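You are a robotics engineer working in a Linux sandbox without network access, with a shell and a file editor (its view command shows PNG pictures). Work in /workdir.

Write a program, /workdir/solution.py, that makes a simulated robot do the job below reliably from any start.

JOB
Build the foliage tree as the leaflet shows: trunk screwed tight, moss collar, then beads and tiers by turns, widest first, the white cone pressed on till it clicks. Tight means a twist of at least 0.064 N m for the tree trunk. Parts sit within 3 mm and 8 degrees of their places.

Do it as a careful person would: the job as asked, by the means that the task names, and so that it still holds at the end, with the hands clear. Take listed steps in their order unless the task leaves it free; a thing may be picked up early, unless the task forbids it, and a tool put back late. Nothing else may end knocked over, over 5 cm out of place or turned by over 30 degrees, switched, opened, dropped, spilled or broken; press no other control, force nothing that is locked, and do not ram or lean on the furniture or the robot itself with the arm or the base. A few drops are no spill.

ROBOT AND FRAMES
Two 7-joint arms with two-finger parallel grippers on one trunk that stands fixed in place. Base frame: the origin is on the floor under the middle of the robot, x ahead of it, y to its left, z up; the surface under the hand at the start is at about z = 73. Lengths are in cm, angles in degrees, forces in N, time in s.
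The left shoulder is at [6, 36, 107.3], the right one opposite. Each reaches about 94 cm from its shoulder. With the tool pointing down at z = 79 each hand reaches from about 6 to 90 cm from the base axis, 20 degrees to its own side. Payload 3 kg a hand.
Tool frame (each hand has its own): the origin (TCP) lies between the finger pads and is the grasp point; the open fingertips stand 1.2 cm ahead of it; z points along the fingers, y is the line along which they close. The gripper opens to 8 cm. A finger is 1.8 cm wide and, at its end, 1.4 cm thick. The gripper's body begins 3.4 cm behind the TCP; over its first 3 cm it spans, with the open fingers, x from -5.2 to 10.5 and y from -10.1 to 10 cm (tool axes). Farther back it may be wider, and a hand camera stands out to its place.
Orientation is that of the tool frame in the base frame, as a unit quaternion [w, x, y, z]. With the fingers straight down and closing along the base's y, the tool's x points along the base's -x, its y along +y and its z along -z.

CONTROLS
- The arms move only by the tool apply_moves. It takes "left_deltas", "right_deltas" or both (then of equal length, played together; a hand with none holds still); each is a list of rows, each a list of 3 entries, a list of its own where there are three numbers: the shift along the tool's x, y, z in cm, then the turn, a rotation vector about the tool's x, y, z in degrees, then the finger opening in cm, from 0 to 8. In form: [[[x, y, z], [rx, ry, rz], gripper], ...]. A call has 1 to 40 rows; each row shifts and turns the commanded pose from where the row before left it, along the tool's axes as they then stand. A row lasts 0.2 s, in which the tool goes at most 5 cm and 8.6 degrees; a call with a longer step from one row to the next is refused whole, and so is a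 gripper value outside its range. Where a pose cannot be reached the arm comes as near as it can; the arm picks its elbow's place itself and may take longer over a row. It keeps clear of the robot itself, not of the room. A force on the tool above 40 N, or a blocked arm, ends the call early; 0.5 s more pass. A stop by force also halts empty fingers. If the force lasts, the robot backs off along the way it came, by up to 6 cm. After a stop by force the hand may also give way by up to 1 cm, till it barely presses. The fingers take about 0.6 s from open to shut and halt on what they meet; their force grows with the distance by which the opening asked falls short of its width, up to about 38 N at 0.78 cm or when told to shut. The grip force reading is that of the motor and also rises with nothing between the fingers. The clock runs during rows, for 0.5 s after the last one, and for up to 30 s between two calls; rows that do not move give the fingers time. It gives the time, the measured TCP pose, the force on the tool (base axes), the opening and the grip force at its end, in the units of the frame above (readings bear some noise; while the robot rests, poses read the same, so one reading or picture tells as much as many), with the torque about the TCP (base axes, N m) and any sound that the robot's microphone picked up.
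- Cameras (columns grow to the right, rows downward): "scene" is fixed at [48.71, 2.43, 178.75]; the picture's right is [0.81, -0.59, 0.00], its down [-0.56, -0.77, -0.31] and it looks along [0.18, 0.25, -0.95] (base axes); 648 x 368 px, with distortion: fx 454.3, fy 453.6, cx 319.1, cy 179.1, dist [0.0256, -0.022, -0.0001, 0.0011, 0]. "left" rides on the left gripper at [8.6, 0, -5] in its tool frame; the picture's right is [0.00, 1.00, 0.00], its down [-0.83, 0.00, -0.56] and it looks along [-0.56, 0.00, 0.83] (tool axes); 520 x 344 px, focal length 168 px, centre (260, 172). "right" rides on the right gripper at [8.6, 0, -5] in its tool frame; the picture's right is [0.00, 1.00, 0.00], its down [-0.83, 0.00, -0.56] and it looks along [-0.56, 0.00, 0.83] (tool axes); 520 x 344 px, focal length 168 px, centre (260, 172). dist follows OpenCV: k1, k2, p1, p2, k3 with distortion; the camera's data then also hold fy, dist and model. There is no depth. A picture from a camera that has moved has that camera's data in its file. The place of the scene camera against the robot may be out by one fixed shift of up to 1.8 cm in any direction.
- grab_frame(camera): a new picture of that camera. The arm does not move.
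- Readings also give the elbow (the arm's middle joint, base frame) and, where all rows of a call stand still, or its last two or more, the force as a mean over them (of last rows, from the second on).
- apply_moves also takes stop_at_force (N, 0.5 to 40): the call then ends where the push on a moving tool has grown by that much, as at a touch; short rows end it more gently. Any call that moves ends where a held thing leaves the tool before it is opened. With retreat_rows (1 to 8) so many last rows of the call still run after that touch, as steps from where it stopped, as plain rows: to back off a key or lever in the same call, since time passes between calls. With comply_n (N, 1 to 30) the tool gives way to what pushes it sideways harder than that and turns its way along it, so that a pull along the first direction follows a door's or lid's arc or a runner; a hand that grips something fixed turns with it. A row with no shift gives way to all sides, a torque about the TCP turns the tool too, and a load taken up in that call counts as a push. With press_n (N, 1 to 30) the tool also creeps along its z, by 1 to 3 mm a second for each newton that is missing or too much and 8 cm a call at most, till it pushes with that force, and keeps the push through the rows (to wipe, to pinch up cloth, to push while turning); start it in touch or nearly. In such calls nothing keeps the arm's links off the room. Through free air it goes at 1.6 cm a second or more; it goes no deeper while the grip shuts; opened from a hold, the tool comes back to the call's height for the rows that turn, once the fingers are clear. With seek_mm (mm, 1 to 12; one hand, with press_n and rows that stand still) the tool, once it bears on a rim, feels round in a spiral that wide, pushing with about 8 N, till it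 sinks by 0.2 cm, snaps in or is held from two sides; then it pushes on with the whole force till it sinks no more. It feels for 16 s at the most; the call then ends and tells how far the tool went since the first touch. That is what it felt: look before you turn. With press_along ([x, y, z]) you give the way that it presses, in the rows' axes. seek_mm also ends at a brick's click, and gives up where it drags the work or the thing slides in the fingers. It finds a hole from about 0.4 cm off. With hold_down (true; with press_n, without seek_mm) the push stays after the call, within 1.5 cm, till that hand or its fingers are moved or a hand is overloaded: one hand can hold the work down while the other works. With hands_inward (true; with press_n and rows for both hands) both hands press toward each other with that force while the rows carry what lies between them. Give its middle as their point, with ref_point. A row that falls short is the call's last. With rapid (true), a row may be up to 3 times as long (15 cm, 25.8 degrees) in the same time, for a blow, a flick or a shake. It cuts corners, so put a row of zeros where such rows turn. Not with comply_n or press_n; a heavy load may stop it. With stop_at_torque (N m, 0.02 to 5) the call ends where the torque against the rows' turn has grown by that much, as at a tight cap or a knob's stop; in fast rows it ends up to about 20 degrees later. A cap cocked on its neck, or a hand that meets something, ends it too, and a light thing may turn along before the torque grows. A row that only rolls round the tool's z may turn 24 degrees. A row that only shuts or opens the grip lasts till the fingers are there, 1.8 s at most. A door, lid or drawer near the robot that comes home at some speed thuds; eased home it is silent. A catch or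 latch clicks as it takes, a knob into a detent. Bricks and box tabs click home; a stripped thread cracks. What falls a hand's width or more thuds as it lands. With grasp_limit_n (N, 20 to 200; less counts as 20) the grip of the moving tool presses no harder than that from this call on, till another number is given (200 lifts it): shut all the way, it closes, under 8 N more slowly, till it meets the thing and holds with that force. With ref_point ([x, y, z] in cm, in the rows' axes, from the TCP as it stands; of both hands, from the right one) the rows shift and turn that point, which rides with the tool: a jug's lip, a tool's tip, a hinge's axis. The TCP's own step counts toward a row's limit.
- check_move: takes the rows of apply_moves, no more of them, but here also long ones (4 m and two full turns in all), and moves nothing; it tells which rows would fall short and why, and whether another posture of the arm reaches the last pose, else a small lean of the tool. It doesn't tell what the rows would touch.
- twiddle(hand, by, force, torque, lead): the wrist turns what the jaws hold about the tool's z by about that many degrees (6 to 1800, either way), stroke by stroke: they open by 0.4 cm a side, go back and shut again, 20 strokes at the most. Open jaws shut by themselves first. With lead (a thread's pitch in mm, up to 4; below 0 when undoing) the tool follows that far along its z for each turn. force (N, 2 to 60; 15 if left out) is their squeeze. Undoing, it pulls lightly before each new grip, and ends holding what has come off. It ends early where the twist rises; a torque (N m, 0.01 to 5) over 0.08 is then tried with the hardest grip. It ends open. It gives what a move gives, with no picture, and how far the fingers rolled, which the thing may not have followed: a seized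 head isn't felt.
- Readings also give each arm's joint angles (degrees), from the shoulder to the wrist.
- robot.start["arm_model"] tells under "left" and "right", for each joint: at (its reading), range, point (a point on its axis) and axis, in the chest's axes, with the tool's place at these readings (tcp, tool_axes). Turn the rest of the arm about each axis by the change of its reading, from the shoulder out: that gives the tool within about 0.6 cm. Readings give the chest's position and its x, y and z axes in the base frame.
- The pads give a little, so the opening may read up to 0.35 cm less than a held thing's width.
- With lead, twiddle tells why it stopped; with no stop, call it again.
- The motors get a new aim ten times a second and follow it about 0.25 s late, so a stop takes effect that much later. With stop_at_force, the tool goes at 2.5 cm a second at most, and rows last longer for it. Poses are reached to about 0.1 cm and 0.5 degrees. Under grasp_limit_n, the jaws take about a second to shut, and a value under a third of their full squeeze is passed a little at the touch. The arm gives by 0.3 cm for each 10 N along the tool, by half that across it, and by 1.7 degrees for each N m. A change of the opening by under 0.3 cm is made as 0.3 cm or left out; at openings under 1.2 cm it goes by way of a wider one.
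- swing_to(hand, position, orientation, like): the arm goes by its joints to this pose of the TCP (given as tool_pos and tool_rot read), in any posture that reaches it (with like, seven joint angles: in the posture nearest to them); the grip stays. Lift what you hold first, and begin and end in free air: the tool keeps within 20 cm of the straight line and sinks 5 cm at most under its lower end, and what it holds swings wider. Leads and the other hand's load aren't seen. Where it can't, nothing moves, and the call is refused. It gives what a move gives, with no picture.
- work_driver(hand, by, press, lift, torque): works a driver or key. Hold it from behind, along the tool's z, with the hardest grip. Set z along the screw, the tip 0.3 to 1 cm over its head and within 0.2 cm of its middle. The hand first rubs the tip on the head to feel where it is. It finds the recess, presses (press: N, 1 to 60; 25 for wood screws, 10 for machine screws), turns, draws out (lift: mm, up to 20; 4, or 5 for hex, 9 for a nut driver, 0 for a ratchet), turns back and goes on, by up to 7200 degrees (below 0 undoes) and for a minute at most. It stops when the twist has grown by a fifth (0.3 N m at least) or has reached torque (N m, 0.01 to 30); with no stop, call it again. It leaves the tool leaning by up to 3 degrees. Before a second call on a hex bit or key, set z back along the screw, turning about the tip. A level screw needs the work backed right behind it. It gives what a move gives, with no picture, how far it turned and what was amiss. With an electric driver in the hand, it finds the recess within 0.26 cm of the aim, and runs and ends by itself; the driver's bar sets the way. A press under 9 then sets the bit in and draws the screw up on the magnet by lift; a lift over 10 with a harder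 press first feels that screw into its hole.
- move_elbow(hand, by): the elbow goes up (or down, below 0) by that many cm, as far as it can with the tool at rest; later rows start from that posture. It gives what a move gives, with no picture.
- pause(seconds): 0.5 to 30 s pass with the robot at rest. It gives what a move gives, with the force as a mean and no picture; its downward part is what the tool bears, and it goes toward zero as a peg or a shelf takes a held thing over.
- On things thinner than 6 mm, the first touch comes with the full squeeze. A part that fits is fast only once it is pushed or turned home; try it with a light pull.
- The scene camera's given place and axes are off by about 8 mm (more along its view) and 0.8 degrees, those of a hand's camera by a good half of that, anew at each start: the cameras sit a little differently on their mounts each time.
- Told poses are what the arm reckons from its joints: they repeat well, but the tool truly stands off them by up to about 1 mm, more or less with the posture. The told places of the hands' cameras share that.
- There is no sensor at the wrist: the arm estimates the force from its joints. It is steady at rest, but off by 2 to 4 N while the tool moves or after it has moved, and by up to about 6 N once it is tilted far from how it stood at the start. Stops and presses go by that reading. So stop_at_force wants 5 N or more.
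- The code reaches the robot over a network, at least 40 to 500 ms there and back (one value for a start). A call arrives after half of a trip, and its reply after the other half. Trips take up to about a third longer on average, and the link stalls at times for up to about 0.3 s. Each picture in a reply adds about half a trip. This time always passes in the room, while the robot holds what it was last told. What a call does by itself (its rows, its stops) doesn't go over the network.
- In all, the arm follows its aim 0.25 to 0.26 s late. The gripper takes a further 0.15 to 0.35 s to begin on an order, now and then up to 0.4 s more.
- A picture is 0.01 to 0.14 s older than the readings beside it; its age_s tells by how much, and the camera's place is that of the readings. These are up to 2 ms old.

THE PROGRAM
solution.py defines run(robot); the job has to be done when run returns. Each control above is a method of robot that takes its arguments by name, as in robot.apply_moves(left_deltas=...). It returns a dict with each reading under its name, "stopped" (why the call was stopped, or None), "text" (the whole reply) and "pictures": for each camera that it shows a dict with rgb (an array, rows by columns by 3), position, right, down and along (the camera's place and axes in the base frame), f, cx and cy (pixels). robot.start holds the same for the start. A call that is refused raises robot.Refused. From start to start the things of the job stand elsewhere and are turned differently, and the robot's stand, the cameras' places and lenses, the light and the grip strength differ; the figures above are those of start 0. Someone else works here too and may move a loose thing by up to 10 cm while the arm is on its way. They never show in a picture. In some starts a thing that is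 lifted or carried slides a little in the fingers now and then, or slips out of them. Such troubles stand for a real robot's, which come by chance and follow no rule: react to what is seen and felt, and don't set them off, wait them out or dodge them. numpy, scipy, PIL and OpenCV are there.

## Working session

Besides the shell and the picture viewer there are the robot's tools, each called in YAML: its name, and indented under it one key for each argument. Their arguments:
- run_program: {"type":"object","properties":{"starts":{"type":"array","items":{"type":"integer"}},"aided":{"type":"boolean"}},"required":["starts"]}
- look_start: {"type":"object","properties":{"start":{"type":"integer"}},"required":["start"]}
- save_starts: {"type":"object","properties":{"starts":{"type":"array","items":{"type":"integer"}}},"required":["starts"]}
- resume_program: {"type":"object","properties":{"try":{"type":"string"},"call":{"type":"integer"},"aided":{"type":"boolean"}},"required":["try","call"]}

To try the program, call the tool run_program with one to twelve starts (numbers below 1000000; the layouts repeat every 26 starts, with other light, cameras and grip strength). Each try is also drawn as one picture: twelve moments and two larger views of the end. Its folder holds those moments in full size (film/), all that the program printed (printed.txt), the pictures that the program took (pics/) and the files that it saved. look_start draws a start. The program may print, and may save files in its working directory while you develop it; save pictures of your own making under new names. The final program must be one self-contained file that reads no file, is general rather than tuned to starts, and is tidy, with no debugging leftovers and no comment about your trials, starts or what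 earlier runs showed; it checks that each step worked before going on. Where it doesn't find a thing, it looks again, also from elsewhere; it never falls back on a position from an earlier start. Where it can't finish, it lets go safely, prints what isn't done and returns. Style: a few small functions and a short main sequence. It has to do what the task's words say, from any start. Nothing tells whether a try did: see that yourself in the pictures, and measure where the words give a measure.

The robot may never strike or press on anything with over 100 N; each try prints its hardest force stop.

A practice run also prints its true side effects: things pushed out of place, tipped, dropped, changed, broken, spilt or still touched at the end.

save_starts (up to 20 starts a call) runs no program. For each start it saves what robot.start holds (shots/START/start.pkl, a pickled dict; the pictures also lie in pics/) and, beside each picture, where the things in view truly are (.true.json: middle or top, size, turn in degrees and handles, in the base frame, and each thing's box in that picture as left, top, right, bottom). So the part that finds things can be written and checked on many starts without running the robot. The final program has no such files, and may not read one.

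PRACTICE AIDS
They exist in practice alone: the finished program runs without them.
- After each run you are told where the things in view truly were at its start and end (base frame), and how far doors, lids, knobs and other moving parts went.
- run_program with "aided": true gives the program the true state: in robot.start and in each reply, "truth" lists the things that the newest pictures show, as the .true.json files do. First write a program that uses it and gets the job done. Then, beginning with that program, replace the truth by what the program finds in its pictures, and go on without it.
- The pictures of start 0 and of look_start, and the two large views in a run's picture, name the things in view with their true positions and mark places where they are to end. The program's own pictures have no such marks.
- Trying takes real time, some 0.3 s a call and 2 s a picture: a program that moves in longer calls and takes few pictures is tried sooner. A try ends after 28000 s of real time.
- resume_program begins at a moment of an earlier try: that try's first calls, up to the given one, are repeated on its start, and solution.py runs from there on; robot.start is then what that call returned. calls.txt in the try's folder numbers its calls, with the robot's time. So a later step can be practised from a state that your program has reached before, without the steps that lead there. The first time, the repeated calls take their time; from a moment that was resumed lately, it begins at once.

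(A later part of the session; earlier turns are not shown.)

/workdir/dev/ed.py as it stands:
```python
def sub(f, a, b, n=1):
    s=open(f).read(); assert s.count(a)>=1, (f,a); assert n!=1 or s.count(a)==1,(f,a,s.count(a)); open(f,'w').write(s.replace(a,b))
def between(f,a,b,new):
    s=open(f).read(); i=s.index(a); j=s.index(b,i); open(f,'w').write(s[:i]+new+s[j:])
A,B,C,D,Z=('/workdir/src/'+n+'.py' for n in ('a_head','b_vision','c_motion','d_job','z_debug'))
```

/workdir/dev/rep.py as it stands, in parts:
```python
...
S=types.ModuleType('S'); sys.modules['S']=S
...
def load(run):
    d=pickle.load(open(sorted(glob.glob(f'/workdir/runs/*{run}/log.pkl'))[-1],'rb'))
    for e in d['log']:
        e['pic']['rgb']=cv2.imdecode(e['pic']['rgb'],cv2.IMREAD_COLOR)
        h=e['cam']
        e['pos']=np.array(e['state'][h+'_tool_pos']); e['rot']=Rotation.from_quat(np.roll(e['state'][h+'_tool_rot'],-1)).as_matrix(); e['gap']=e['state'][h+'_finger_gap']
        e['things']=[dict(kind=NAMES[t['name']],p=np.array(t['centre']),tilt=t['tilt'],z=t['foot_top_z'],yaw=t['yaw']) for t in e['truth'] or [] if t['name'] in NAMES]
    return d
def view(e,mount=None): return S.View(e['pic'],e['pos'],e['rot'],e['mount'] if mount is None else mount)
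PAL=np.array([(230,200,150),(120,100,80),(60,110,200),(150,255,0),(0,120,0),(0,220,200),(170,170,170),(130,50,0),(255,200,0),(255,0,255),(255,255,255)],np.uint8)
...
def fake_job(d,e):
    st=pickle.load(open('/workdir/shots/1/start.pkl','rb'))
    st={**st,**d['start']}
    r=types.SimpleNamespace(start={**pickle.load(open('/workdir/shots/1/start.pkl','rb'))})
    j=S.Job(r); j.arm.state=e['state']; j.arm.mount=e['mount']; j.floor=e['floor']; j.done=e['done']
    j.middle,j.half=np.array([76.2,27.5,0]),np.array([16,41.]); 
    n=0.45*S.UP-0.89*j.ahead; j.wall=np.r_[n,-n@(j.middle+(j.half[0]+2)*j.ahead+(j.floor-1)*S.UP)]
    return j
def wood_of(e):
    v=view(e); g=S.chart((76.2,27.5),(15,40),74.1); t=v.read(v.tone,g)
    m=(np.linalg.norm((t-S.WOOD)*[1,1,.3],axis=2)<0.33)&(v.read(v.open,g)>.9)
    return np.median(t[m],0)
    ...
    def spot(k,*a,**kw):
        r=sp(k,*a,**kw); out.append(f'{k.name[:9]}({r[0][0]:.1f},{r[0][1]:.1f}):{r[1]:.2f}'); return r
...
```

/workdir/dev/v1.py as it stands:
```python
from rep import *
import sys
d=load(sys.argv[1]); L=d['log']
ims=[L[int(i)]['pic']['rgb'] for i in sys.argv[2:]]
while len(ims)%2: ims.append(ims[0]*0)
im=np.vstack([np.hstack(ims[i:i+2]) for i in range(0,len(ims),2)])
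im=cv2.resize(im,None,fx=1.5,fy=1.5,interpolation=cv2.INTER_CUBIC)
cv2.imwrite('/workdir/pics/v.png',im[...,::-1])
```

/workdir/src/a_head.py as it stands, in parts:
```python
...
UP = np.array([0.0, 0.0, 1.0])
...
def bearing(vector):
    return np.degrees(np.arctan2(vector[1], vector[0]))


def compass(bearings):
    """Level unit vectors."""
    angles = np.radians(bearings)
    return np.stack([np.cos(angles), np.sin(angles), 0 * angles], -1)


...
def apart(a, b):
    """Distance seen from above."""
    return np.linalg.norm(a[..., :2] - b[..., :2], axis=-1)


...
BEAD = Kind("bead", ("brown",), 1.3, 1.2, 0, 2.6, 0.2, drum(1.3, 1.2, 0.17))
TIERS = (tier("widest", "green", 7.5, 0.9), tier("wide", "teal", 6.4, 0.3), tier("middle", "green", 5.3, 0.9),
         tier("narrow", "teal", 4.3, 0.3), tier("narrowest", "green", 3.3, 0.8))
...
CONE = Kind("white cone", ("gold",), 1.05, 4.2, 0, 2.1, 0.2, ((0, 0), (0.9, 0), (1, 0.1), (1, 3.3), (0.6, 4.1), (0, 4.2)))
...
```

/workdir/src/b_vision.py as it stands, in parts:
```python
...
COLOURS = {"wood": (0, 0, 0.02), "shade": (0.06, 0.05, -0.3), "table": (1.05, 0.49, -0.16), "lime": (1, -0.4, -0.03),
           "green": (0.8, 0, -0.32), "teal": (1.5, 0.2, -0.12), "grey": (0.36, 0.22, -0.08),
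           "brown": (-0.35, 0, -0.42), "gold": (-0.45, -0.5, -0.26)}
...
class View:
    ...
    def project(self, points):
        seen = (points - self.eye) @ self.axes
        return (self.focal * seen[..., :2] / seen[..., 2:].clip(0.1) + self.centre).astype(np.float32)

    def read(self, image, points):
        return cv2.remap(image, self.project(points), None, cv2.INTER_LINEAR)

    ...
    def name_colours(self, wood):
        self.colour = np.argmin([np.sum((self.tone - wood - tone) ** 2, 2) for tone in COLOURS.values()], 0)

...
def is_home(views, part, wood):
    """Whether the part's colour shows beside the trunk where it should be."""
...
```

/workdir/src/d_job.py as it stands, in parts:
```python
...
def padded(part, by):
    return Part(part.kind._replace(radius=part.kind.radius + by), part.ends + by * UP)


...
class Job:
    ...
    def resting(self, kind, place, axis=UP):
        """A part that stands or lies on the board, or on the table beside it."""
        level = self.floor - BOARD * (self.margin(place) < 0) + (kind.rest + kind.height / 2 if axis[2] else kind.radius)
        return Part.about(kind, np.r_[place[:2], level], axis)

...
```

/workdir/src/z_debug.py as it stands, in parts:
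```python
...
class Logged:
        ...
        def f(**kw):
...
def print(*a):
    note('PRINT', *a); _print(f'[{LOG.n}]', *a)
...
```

```bash
cd /workdir/dev; cat > t60.py <<'EOF'
from rep import *
import sys,os
R=[]
for r in sorted(glob.glob('/workdir/runs/02[234]_*')):
    n=os.path.basename(r); d=load(n); L=d['log']; wood=wood_of(L[1]); last=None
    idx=[i for i,e in enumerate(L) if e['tag'].startswith('inspect')]
    for i in idx[::2]:
        dn=L[i]['done']
        if dn>11: continue
        F=[f for f in d['fits'] if f['tag'].endswith('sight_trunk') and f['pic']==i+1]
        if not F: continue
        on=[t for t in L[i]['things'] if S.apart(t['p'],F[-1]['ends'][0])<.5 and t['kind'] not in('base','trunk')]
        V=[view(L[i]),view(L[i+1])]
        j=fake_job(d,L[i]) if last is None else last; last=j; j.floor=L[i]['floor']; j.base=F[-1]['ends'][0,:2]
        for k in (dn,dn+1):
            if k>11: continue
            j.done=k; part=j.seat
            home=any(t['kind']==part.kind.name and abs(t['p'][2]-part.middle[2])<0.9 for t in on)
            sides=np.arange(30,81,10)
            rims=[part.foot+0.9*S.UP+1.05*S.compass(S.bearing(v.eye-part.foot)+np.array([sides,-sides])) for v in V]
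            tone=np.median([v.read(v.tone,rim) for v,rim in zip(V,rims)],(0,1,2))-wood
            D={c:np.linalg.norm(tone-S.COLOURS[c]) for c in ("grey","lime","green","brown","gold")}
            want='green' if part.kind in S.TIERS else part.kind.colours[0]
            m=min(v for c,v in D.items() if c!=want)-D[want]
            if k==dn: R.append((part.kind.name.split()[-1],home,m,n[-8:],i,tone,min(D,key=D.get)))
pickle.dump(R,open('/tmp/home.pkl','wb'))
for k in ('collar','bead','tier'):
    for home in (True,False):
        v=sorted((x for x in R if x[0]==k and x[1]==home),key=lambda x:x[2]*(1 if home else -1))
        print(k,home,len(v),[(round(x[2],2),x[3],x[4],x[5].round(2).tolist(),x[6]) for x in v[:4]])
EOF
timeout 570 python t60.py
```

```text
collar True 35 [(np.float64(0.01), '_start10', 57, [0.699999988079071, -0.3199999928474426, -0.1899999976158142], 'lime'), (np.float64(0.08), 'start115', 56, [0.9399999976158142, -0.30000001192092896, -0.25999999046325684], 'lime'), (np.float64(0.09), 'start257', 50, [0.9399999976158142, -0.30000001192092896, -0.25], 'lime'), (np.float64(0.09), 'start117', 51, [0.9300000071525574, -0.2800000011920929, -0.23000000417232513], 'lime')]
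collar False 68 [(np.float64(-0.77), 'start262', 42, [0.3400000035762787, 0.23000000417232513, -0.23999999463558197], 'grey'), (np.float64(-0.77), 'start250', 43, [0.3400000035762787, 0.23000000417232513, -0.23999999463558197], 'grey'), (np.float64(-0.78), 'start257', 42, [0.3400000035762787, 0.2199999988079071, -0.23000000417232513], 'grey'), (np.float64(-0.78), 'start242', 85, [0.3499999940395355, 0.25, -0.23999999463558197], 'grey')]
bead True 159 [(np.float64(-0.03), 'start259', 59, [0.12999999523162842, 0.07000000029802322, -0.4399999976158142], 'grey'), (np.float64(0.01), 'start259', 66, [0.12999999523162842, 0.05000000074505806, -0.4699999988079071], 'brown'), (np.float64(0.03), 'start260', 59, [0.05999999865889549, 0.05000000074505806, -0.36000001430511475], 'brown'), (np.float64(0.06), 'start248', 59, [0.07000000029802322, 0.03999999910593033, -0.4099999964237213], 'brown')]
bead False 100 [(np.float64(-0.67), '_start10', 88, [0.6000000238418579, -0.029999999329447746, -0.5299999713897705], 'green'), (np.float64(-0.69), 'start242', 181, [0.6499999761581421, 0.07999999821186066, -0.6000000238418579], 'green'), (np.float64(-0.72), '_start10', 80, [0.6100000143051147, -0.029999999329447746, -0.44999998807907104], 'green'), (np.float64(-0.73), '2_start5', 366, [0.6200000047683716, 0.029999999329447746, -0.47999998927116394], 'green')]
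tier True 155 [(np.float64(0.02), 'start244', 130, [1.190000057220459, -0.07000000029802322, -0.2199999988079071], 'green'), (np.float64(0.07), 'start244', 82, [1.149999976158142, -0.029999999329447746, -0.20999999344348907], 'green'), (np.float64(0.09), 'start244', 114, [1.1799999475479126, -0.03999999910593033, -0.2800000011920929], 'green'), (np.float64(0.11), 'start244', 98, [1.149999976158142, -0.019999999552965164, -0.25], 'green')]
tier False 104 [(np.float64(-0.08), 'start230', 137, [0.47999998927116394, 0.10999999940395355, -0.2800000011920929], 'grey'), (np.float64(-0.52), 'start253', 124, [-0.029999999329447746, 0.05000000074505806, -0.550000011920929], 'brown'), (np.float64(-0.52), 'start253', 79, [-0.029999999329447746, 0.07999999821186066, -0.5099999904632568], 'brown'), (np.float64(-0.54), 'start253', 105, [-0.03999999910593033, 0.05999999865889549, -0.550000011920929], 'brown')]
```

```bash
cd /workdir/dev; python - <<'EOF'
from rep import *
R=pickle.load(open('/tmp/home.pkl','rb'))
for k in ('collar','bead','tier'):
    for home in (True,False):
        T=np.array([x[5] for x in R if x[0]==k and x[1]==home])
        print(k,home,len(T))
        for c in (0,1): s=np.sort(T[:,c]); print('   ',s[:6],np.median(s).round(2),s[-6:])
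print([(x[3],x[4],x[5]) for x in R if x[0]=='tier' and x[1] and x[5][0]<0.62])
print([(x[3],x[4],x[5]) for x in R if x[0]=='tier' and not x[1] and x[5][0]>0.1])
print([(x[3],x[4],x[5]) for x in R if x[0]=='bead' and x[1] and x[5][0]>0.03])
EOF
python v1.py 024_start259 59 60; cp ../pics/v.png ../pics/v0.png; python v1.py 022_start230 137 138; python -c "
import cv2,numpy as np
a,b=cv2.imread('/workdir/pics/v0.png'),cv2.imread('/workdir/pics/v.png'); cv2.imwrite('/workdir/pics/v.png',np.vstack([a,b]))"
```

```text
collar True 35
    [0.7  0.8  0.87 0.89 0.89 0.9 ] 0.94 [0.96 0.96 0.96 0.97 0.99 1.  ]
    [-0.35 -0.34 -0.32 -0.32 -0.32 -0.32] -0.3 [-0.29 -0.29 -0.28 -0.27 -0.27 -0.27]
collar False 68
    [0.12 0.23 0.26 0.27 0.28 0.29] 0.3 [0.34 0.35 0.35 0.35 0.35 0.37]
    [0.2  0.2  0.22 0.22 0.22 0.22] 0.23 [0.24 0.24 0.24 0.24 0.25 0.25]
bead True 159
    [-0.46 -0.46 -0.46 -0.45 -0.44 -0.43] -0.18 [0.04 0.06 0.06 0.07 0.13 0.13]
    [-0.02  0.02  0.02  0.04  0.04  0.04] 0.13 [0.17 0.17 0.17 0.17 0.18 0.19]
bead False 100
    [0.6  0.61 0.62 0.62 0.62 0.64] 0.76 [0.84 0.85 0.87 0.88 0.88 1.03]
    [-0.3  -0.29 -0.27 -0.03 -0.03 -0.02] 0.02 [0.05 0.05 0.05 0.05 0.05 0.08]
tier True 155
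    [0.82 0.85 0.85 0.86 0.86 0.86] 0.98 [1.15 1.15 1.15 1.18 1.19 1.2 ]
    [-0.07 -0.04 -0.04 -0.03 -0.02 -0.02] 0.03 [0.06 0.06 0.07 0.07 0.08 0.08]
tier False 104
    [-0.33 -0.32 -0.31 -0.31 -0.31 -0.31] -0.2 [-0.06 -0.05 -0.04 -0.03 -0.03  0.48]
    [0.02 0.03 0.03 0.03 0.04 0.04] 0.06 [0.11 0.11 0.11 0.11 0.12 0.13]
[]
[('start230', 137, array([ 0.48,  0.11, -0.28], dtype=float32))]
[('start115', 64, array([ 0.06,  0.04, -0.47], dtype=float32)), ('start245', 59, array([ 0.04,  0.08, -0.42], dtype=float32)), ('start248', 59, array([ 0.07,  0.04, -0.41], dtype=float32)), ('start257', 58, array([ 0.04,  0.05, -0.51], dtype=float32)), ('start259', 59, array([ 0.13,  0.07, -0.44], dtype=float32)), ('start259', 66, array([ 0.13,  0.05, -0.47], dtype=float32)), ('start260', 59, array([ 0.06,  0.05, -0.36], dtype=float32))]
```

View /workdir/pics/v.png

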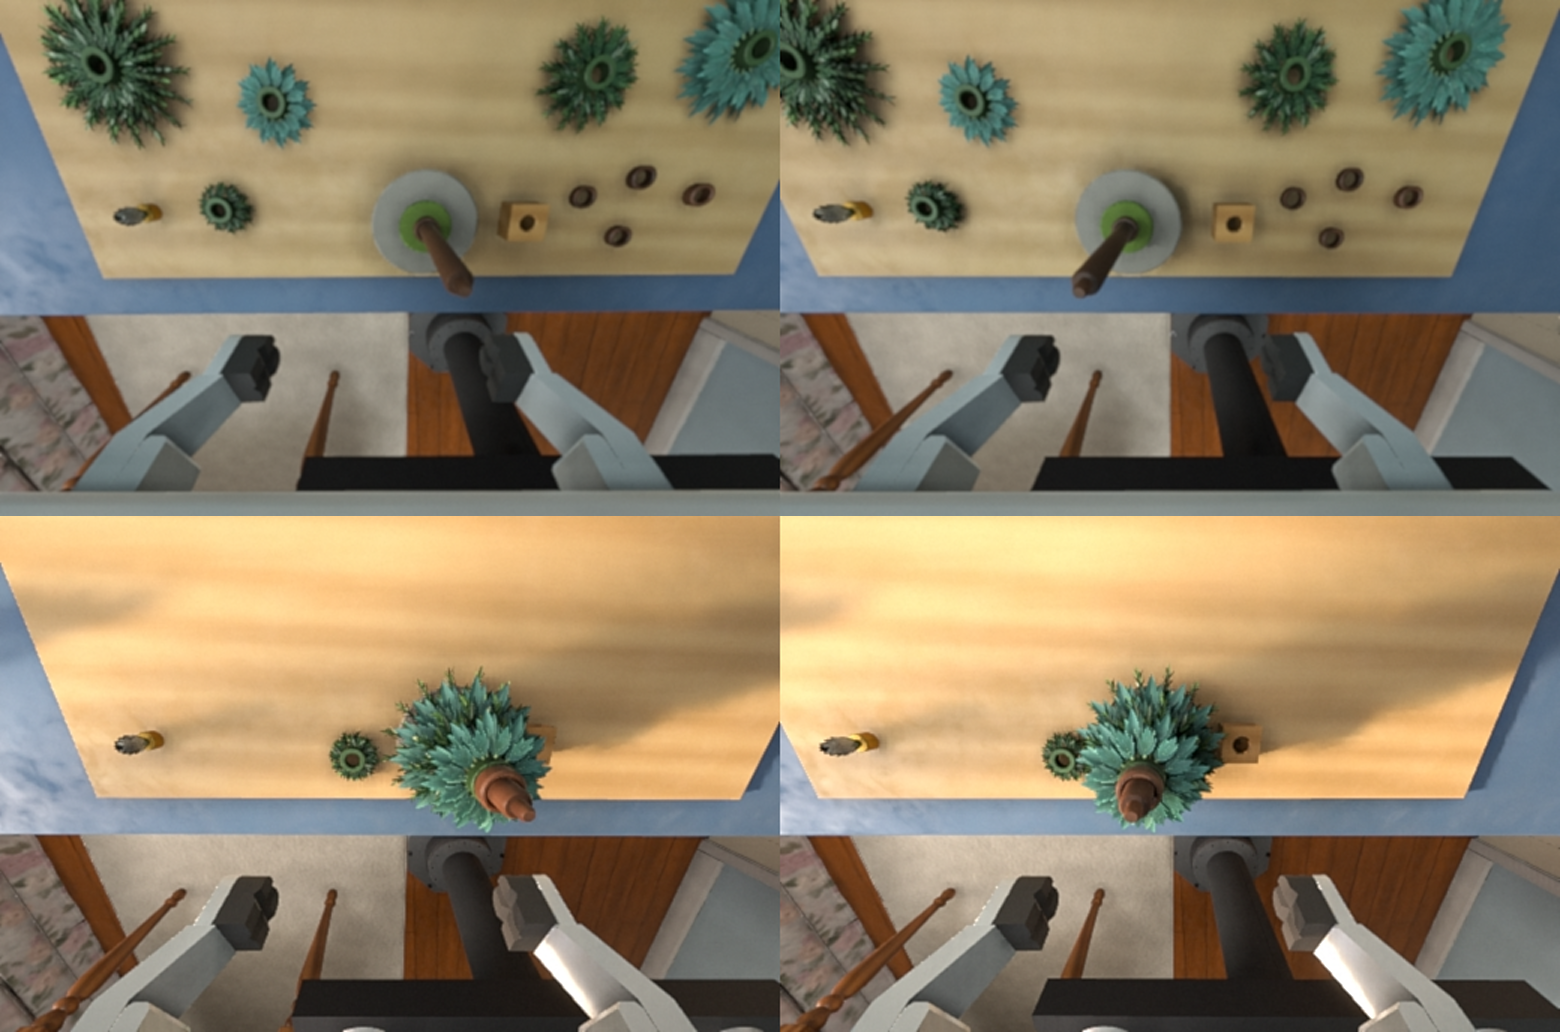

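```bash
cd /workdir/dev; python - <<'EOF'
from ed import *
between(B,'def is_home','def strokes','''def is_home(views, part, wood):
    """Whether the part shows beside the trunk where it should be. Its tone tells it from the part under it."""
    radius, sides = (0.95, np.arange(0, 51, 10)) if part.kind is CONE else (1.05, np.arange(30, 81, 10))
    rims = (part.foot + 0.9 * UP + radius * compass(bearing(view.eye - part.foot) + np.array([sides, -sides])) for view in views)
    greenness, blueness, _ = np.median([view.read(view.tone, rim) for view, rim in zip(views, rims)], (0, 1, 2)) - wood
    return greenness > 0.6 if part.kind in TIERS else greenness < 0.38 if part.kind is BEAD else blueness < -0.1


''')
EOF
cat > t61.py <<'EOF'
import glob,re,collections,numpy as np,sys
np.set_printoptions(precision=2,suppress=True,linewidth=200)
def vec(s): return np.array([float(x) for x in s.replace(',',' ').split()])
C=collections.defaultdict(list)
for r in sorted(glob.glob('/workdir/runs/'+(sys.argv[1] if len(sys.argv)>1 else '02[2-9]')+'_start*/notes.txt')):
    n=r.split('/')[3].split('start')[1]; ex=[]
    for l in open(r):
        if m:=re.match(r'FIT (\S+) (.*?) pic(\d+) score (\S+) foot \[([^\]]*)\].*err \[([^\]]*)\] top (\S+) tilt (\d+)',l):
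            w=m[1].split('/')[-1]; ok=np.linalg.norm(vec(m[6]))<0.6 and int(m[8])<4; kind=m[2]
            if w=='examine': ex.append((float(m[4]),ok))
            elif w=='sight_trunk' or ok: C[w+' '+kind+('' if ok else ' FALSE')].append((float(m[4]),n))
            if w=='take': took=kind
        elif ex and not l.startswith(('FIT','  #')):
            if ex[0][1]: C['examine '+kind].append((ex[0][0],n))
            ex=[]
        if m:=re.match(r'  #\d+ \S+ apply \S*take/seize \[([^\]]*)\] gap (\S+)',l): C['gap '+took].append((float(m[2]),n))
        if m:=re.match(r'MOUNT.*worst (\S+) floor (\S+)',l): C['worst'].append((float(m[1]),n)); C['floor'].append((float(m[2]),n)); floor=float(m[2])
        if m:=re.match(r'LOWERED (trunk|white cone) \[([^\]]*)\] goal \[([^\]]*)\]',l): C['lowered '+m[1]].append((round(vec(m[2])[2]-vec(m[3])[2],2),n))
        if m:=re.search(r'fingers rolled: (\S+) ',l): C['rolled'].append((float(m[1]),n))
        if l.startswith('SURVEY done=0') and 'first'+n+r not in C:
            C['first'+n+r]=None
            for k,s in re.findall(r'([a-z][a-z ]*)\([^)]*\):(\S+)',l.split('pic')[1]): C['spot '+k].append((float(s),n))
for k,v in sorted(C.items()):
    if v: v.sort(); print(f'{k:28}{len(v):4}',' '.join(f'{a}({b})' for a,b in v[:4]),'| med',v[len(v)//2][0],'|',' '.join(f'{a}({b})' for a,b in v[-3:]))
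EOF
python t61.py
```

```text
calibrate moss collar         21 0.8(9) 0.81(261) 0.82(245) 0.84(246) | med 0.86 | 0.89(254) 0.91(256) 0.93(2)
examine bead                 290 0.54(230) 0.55(259) 0.55(9) 0.56(115) | med 0.62 | 0.76(10) 0.77(10) 0.79(10)
examine middle tier           33 0.69(259) 0.7(260) 0.7(9) 0.71(241) | med 0.75 | 0.79(226) 0.79(244) 0.83(10)
examine moss collar           37 0.79(254) 0.83(115) 0.83(257) 0.83(260) | med 0.9 | 0.94(256) 0.95(226) 0.95(252)
examine narrow tier           31 0.69(260) 0.71(257) 0.71(259) 0.72(241) | med 0.78 | 0.87(2) 0.88(206) 0.94(10)
examine narrowest tier        36 0.7(259) 0.7(260) 0.71(257) 0.71(259) | med 0.75 | 0.83(230) 0.84(206) 0.85(10)
examine trunk                 46 0.59(243) 0.63(259) 0.64(117) 0.65(239) | med 0.69 | 0.79(242) 0.8(2) 0.81(261)
examine white cone            63 0.57(257) 0.57(257) 0.57(9) 0.58(245) | med 0.62 | 0.68(219) 0.68(256) 0.72(206)
examine wide tier             39 0.72(259) 0.73(9) 0.74(241) 0.74(261) | med 0.77 | 0.81(226) 0.82(226) 0.82(244)
examine widest tier           37 0.69(259) 0.7(261) 0.7(9) 0.7(9) | med 0.74 | 0.8(2) 0.8(252) 0.81(10)
find_trunk trunk             238 0.53(9) 0.55(257) 0.55(259) 0.56(115) | med 0.62 | 0.78(252) 0.8(10) 0.84(243)
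floor                         36 73.94(254) 74.04(117) 74.05(219) 74.06(245) | med 74.14 | 74.18(260) 74.18(262) 74.2(206)
gap bead                     259 2.32(115) 2.32(115) 2.32(251) 2.32(254) | med 2.4 | 2.53(250) 2.53(250) 2.55(243)
gap middle tier               33 2.59(226) 2.6(206) 2.6(239) 2.6(245) | med 2.62 | 2.63(258) 2.64(259) 2.64(5)
gap moss collar               37 4.9(243) 4.91(254) 4.91(256) 4.94(9) | med 5.0 | 5.11(252) 5.21(254) 5.3(242)
gap narrow tier               31 2.48(3) 2.49(251) 2.5(117) 2.5(239) | med 2.52 | 2.56(250) 2.56(259) 2.66(258)
gap narrowest tier            36 2.51(230) 2.53(242) 2.55(230) 2.57(230) | med 2.67 | 2.69(9) 2.7(243) 2.7(259)
gap trunk                     54 1.46(261) 1.47(2) 1.47(249) 1.47(249) | med 1.53 | 1.56(243) 1.56(243) 1.9(243)
gap white cone                67 1.94(115) 1.94(230) 1.95(117) 1.95(117) | med 1.98 | 2.05(243) 2.05(247) 2.05(250)
gap wide tier                 43 0.0(226) 0.0(226) 0.0(226) 2.47(117) | med 2.51 | 2.53(250) 2.55(5) 2.58(262)
gap widest tier               44 0.0(239) 0.0(253) 0.0(253) 0.0(253) | med 2.51 | 2.53(242) 2.53(250) 2.67(249)
lowered trunk                 36 0.38(251) 0.38(261) 0.39(241) 0.39(243) | med 0.42 | 0.48(117) 0.48(245) 0.49(242)
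lowered white cone            25 0.3(260) 0.3(261) 0.32(240) 0.33(10) | med 0.34 | 0.36(241) 0.36(246) 0.36(9)
rolled                        69 136.0(219) 136.0(245) 136.0(247) 136.0(252) | med 920.0 | 1052.0(250) 1053.0(242) 1059.0(259)
sight_trunk trunk            909 0.64(239) 0.64(253) 0.64(253) 0.64(259) | med 0.78 | 0.93(2) 0.93(244) 0.94(244)
sight_trunk trunk FALSE        2 0.54(230) 0.55(251) | med 0.55 | 0.54(230) 0.55(251)
spot base                     36 0.72(230) 0.79(241) 0.8(115) 0.8(226) | med 0.86 | 0.89(255) 0.89(261) 0.94(251)
spot bead                    180 0.34(115) 0.36(249) 0.38(230) 0.4(115) | med 0.6 | 0.85(244) 0.86(244) 0.87(251)
spot middle ti                36 0.38(10) 0.38(244) 0.38(261) 0.4(226) | med 0.46 | 0.51(252) 0.52(9) 0.54(241)
spot moss coll                36 0.66(115) 0.69(257) 0.76(260) 0.76(263) | med 0.85 | 0.88(3) 0.89(2) 0.89(251)
spot narrow ti                36 0.4(5) 0.43(115) 0.44(242) 0.45(206) | med 0.49 | 0.55(250) 0.55(256) 0.57(2)
spot narrowest                36 0.51(206) 0.53(115) 0.53(5) 0.55(247) | med 0.63 | 0.68(240) 0.68(250) 0.7(258)
spot trunk                   108 0.06(257) 0.07(257) 0.07(257) 0.07(257) | med 0.24 | 0.63(117) 0.64(256) 0.65(10)
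spot white con                36 0.22(257) 0.26(115) 0.28(249) 0.29(245) | med 0.5 | 0.66(240) 0.68(2) 0.68(230)
spot wide tier                36 0.61(115) 0.61(260) 0.62(241) 0.62(246) | med 0.64 | 0.68(258) 0.69(117) 0.71(2)
spot widest ti                36 0.42(206) 0.45(2) 0.45(230) 0.46(10) | med 0.52 | 0.54(9) 0.55(241) 0.55(252)
stand_trunk base              37 0.46(246) 0.47(115) 0.47(241) 0.47(247) | med 0.49 | 0.56(2) 0.58(10) 0.58(244)
stand_trunk trunk             36 0.69(5) 0.72(259) 0.73(257) 0.74(243) | med 0.78 | 0.84(244) 0.87(10) 0.88(2)
take bead                    257 0.53(259) 0.54(260) 0.54(9) 0.55(246) | med 0.66 | 0.78(10) 0.8(10) 0.8(230)
take middle tier              33 0.7(260) 0.71(115) 0.71(257) 0.71(259) | med 0.78 | 0.83(206) 0.87(10) 0.89(244)
take moss collar              37 0.81(254) 0.83(260) 0.86(257) 0.87(115) | med 0.9 | 0.95(256) 0.96(219) 0.96(226)
take narrow tier              31 0.67(258) 0.72(257) 0.72(260) 0.73(259) | med 0.8 | 0.93(2) 0.95(206) 1.0(10)
take narrowest tier           36 0.66(230) 0.67(230) 0.74(261) 0.74(9) | med 0.78 | 0.81(256) 0.82(10) 0.82(258)
take trunk                    46 0.58(241) 0.63(243) 0.65(5) 0.68(242) | med 0.8 | 0.87(10) 0.87(252) 0.91(244)
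take white cone               63 0.55(257) 0.55(9) 0.56(257) 0.57(241) | med 0.61 | 0.66(239) 0.67(206) 0.69(256)
take wide tier                39 0.67(257) 0.67(259) 0.67(260) 0.67(261) | med 0.75 | 0.82(226) 0.83(10) 0.83(244)
take widest tier              37 0.7(257) 0.71(249) 0.71(260) 0.72(115) | med 0.76 | 0.8(258) 0.83(10) 0.84(2)
worst                         36 1.1(10) 1.1(252) 1.1(261) 1.2(2) | med 1.5 | 2.0(243) 2.1(257) 2.3(115)
```

```bash
cd /workdir/dev; cat > t62.py <<'EOF'
from rep import *
import os
out={}
for r in sorted(glob.glob('/workdir/runs/02[234]_*')):
    n=os.path.basename(r); d=load(n); L=d['log']
    idx=[i for i,e in enumerate(L) if e['tag'].startswith('survey')][5::3]
    keep=[]
    for i in (idx[0],idx[len(idx)//3],idx[-1] if L[idx[-1]]['done']==12 else idx[-2]):
        T=[t for e in L[i-2:i+1] for t in e['things'] if t['kind']=='white cone']
        if T and T[0]['p'][2]<77 and T[0]['tilt']<5: keep.append(([{k:e[k] for k in('pic','pos','rot','mount','state','floor','done')} for e in L[i-2:i+1]],T[0]['p']))
    out[n]=(wood_of(L[1]),keep)
pickle.dump(out,open('/tmp/cones.pkl','wb'))
ims=[]
for n in ('024_start257','022_start115','023_start249','023_start245','023_start240'):
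    wood,keep=out[n]; row=[];row2=[]
    for E,p in keep[:2]:
        for e in E:
            v=view(e); v.name_colours(wood); c=v.project(p).astype(int)
            for R,im in ((row,e['pic']['rgb']),(row2,PAL[v.colour])):
                im=cv2.copyMakeBorder(im,20,20,20,20,cv2.BORDER_CONSTANT); c=c.clip(0,[519,343])
                R.append(cv2.resize(im[c[1]:c[1]+40,c[0]:c[0]+40],None,fx=3,fy=3,interpolation=cv2.INTER_NEAREST))
    ims.append(np.hstack(row+row2))
cv2.imwrite('/workdir/pics/v.png',np.vstack(ims)[...,::-1])
EOF
timeout 570 python t62.py
```

```text
(no output)
```

View /workdir/pics/v.png

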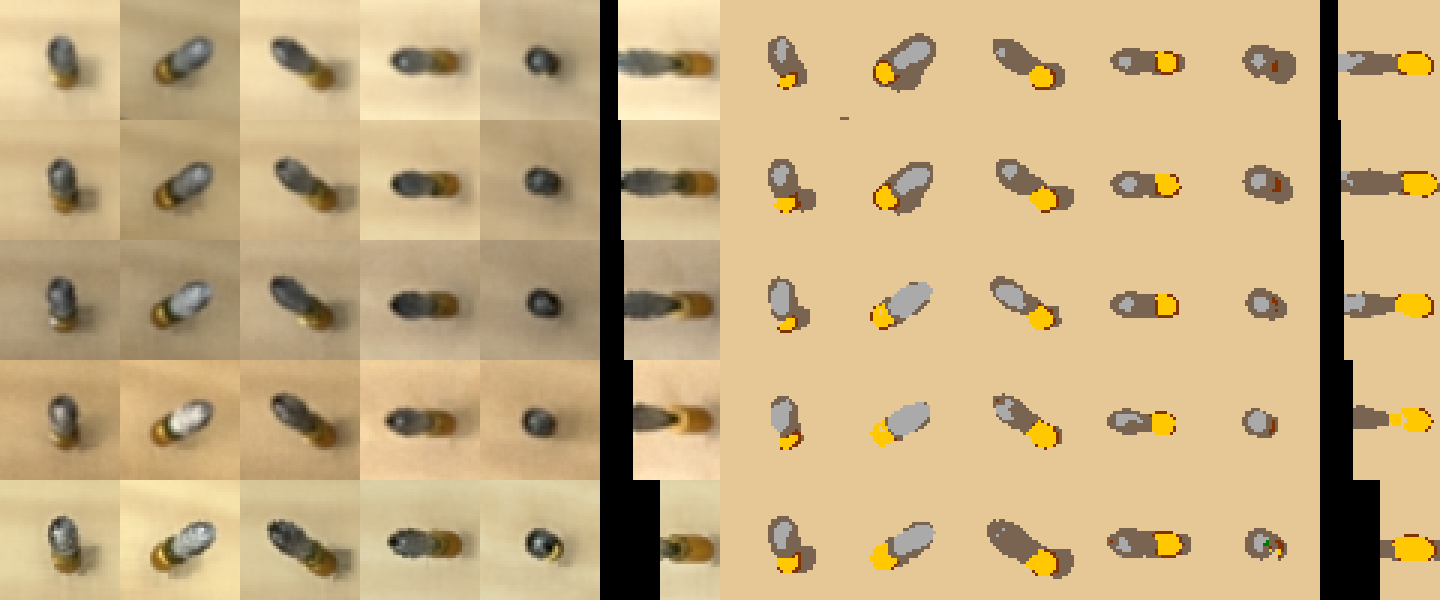

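```bash
cd /workdir/dev; cat > t63.py <<'EOF'
from rep import *
out=pickle.load(open('/tmp/cones.pkl','rb')); R=[]; j=None
for n,(wood,keep) in out.items():
    for k,(E,p) in enumerate(keep):
        if j is None: j=fake_job({'start':{}},E[0])
        j.floor=E[0]['floor']; j.views=[view(e) for e in E]
        for v in j.views: v.name_colours(wood)
        j.loose=[]; f,s=j.spot(S.CONE,[0.7]); j.loose=[j.resting(S.CONE,p)]; j.loose[0]=S.padded(j.loose[0],2); g,t=j.spot(S.CONE,[0.7],[(67.7,16,3,77.1)])
        R.append((s,t,n[-8:],k,S.apart(f,p),g[:2]))
print([(round(float(r[0]),2),r[2],r[3],round(r[4],1)) for r in sorted(R,key=lambda r:r[0])[:10]])
print([(round(float(r[1]),2),r[2],r[3],r[5].round().tolist()) for r in sorted(R,key=lambda r:-r[1])[:6]])
EOF
timeout 570 python t63.py; grep -h "^SURVEY" ../runs/024_start2{56,57,58,59,60,61,62,63}/notes.txt | python -c "
import sys,re,collections
C=collections.defaultdict(list)
for l in sys.stdin:
    if re.match(r'SURVEY done=0 pic\d\b',l): continue
    for k,s in re.findall(r'([a-z][a-z ]*)\([^)]*\):(\S+)',l.split('pic')[1]): C[k].append(float(s))
for k,v in C.items(): print(k,sorted(v)[:8])"
```

```text
[(0.4, 'start242', 0, np.float64(0.7)), (0.42, 'start253', 1, np.float64(0.4)), (0.43, 'start254', 2, np.float64(0.4)), (0.43, 'start257', 0, np.float64(0.2)), (0.45, 'start253', 2, np.float64(0.2)), (0.45, '2_start9', 0, np.float64(0.2)), (0.46, 'start255', 0, np.float64(0.5)), (0.46, 'start249', 0, np.float64(0.5)), (0.47, 'start261', 0, np.float64(0.5)), (0.47, 'start252', 2, np.float64(0.4))]
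[(0.29, 'start243', 1, [54.0, -22.0]), (0.27, 'start243', 0, [54.0, -22.0]), (0.26, 'start253', 2, [53.0, -21.0]), (0.26, 'start253', 1, [53.0, -21.0]), (0.26, 'start255', 0, [54.0, -22.0]), (0.25, 'start230', 1, [54.0, -20.0])]
base [0.78, 0.79, 0.8, 0.8, 0.81, 0.81, 0.82, 0.82]
trunk [0.09, 0.11, 0.12, 0.12, 0.12, 0.12, 0.12, 0.13]
widest ti [0.45, 0.45, 0.45, 0.46, 0.46, 0.46, 0.46, 0.46]
wide tier [0.61, 0.61, 0.62, 0.62, 0.62, 0.62, 0.62, 0.63]
middle ti [0.39, 0.4, 0.4, 0.41, 0.41, 0.41, 0.41, 0.41]
narrow ti [0.36, 0.43, 0.45, 0.45, 0.45, 0.45, 0.46, 0.46]
narrowest [0.6, 0.6, 0.61, 0.61, 0.61, 0.61, 0.61, 0.61]
moss coll [0.83, 0.83, 0.84, 0.85, 0.85, 0.85, 0.85, 0.86]
bead [0.22, 0.52, 0.55, 0.56, 0.57, 0.57, 0.57, 0.57]
white con [0.36, 0.38, 0.44, 0.46, 0.49, 0.5, 0.5, 0.5]
stray bead [0.21]
```

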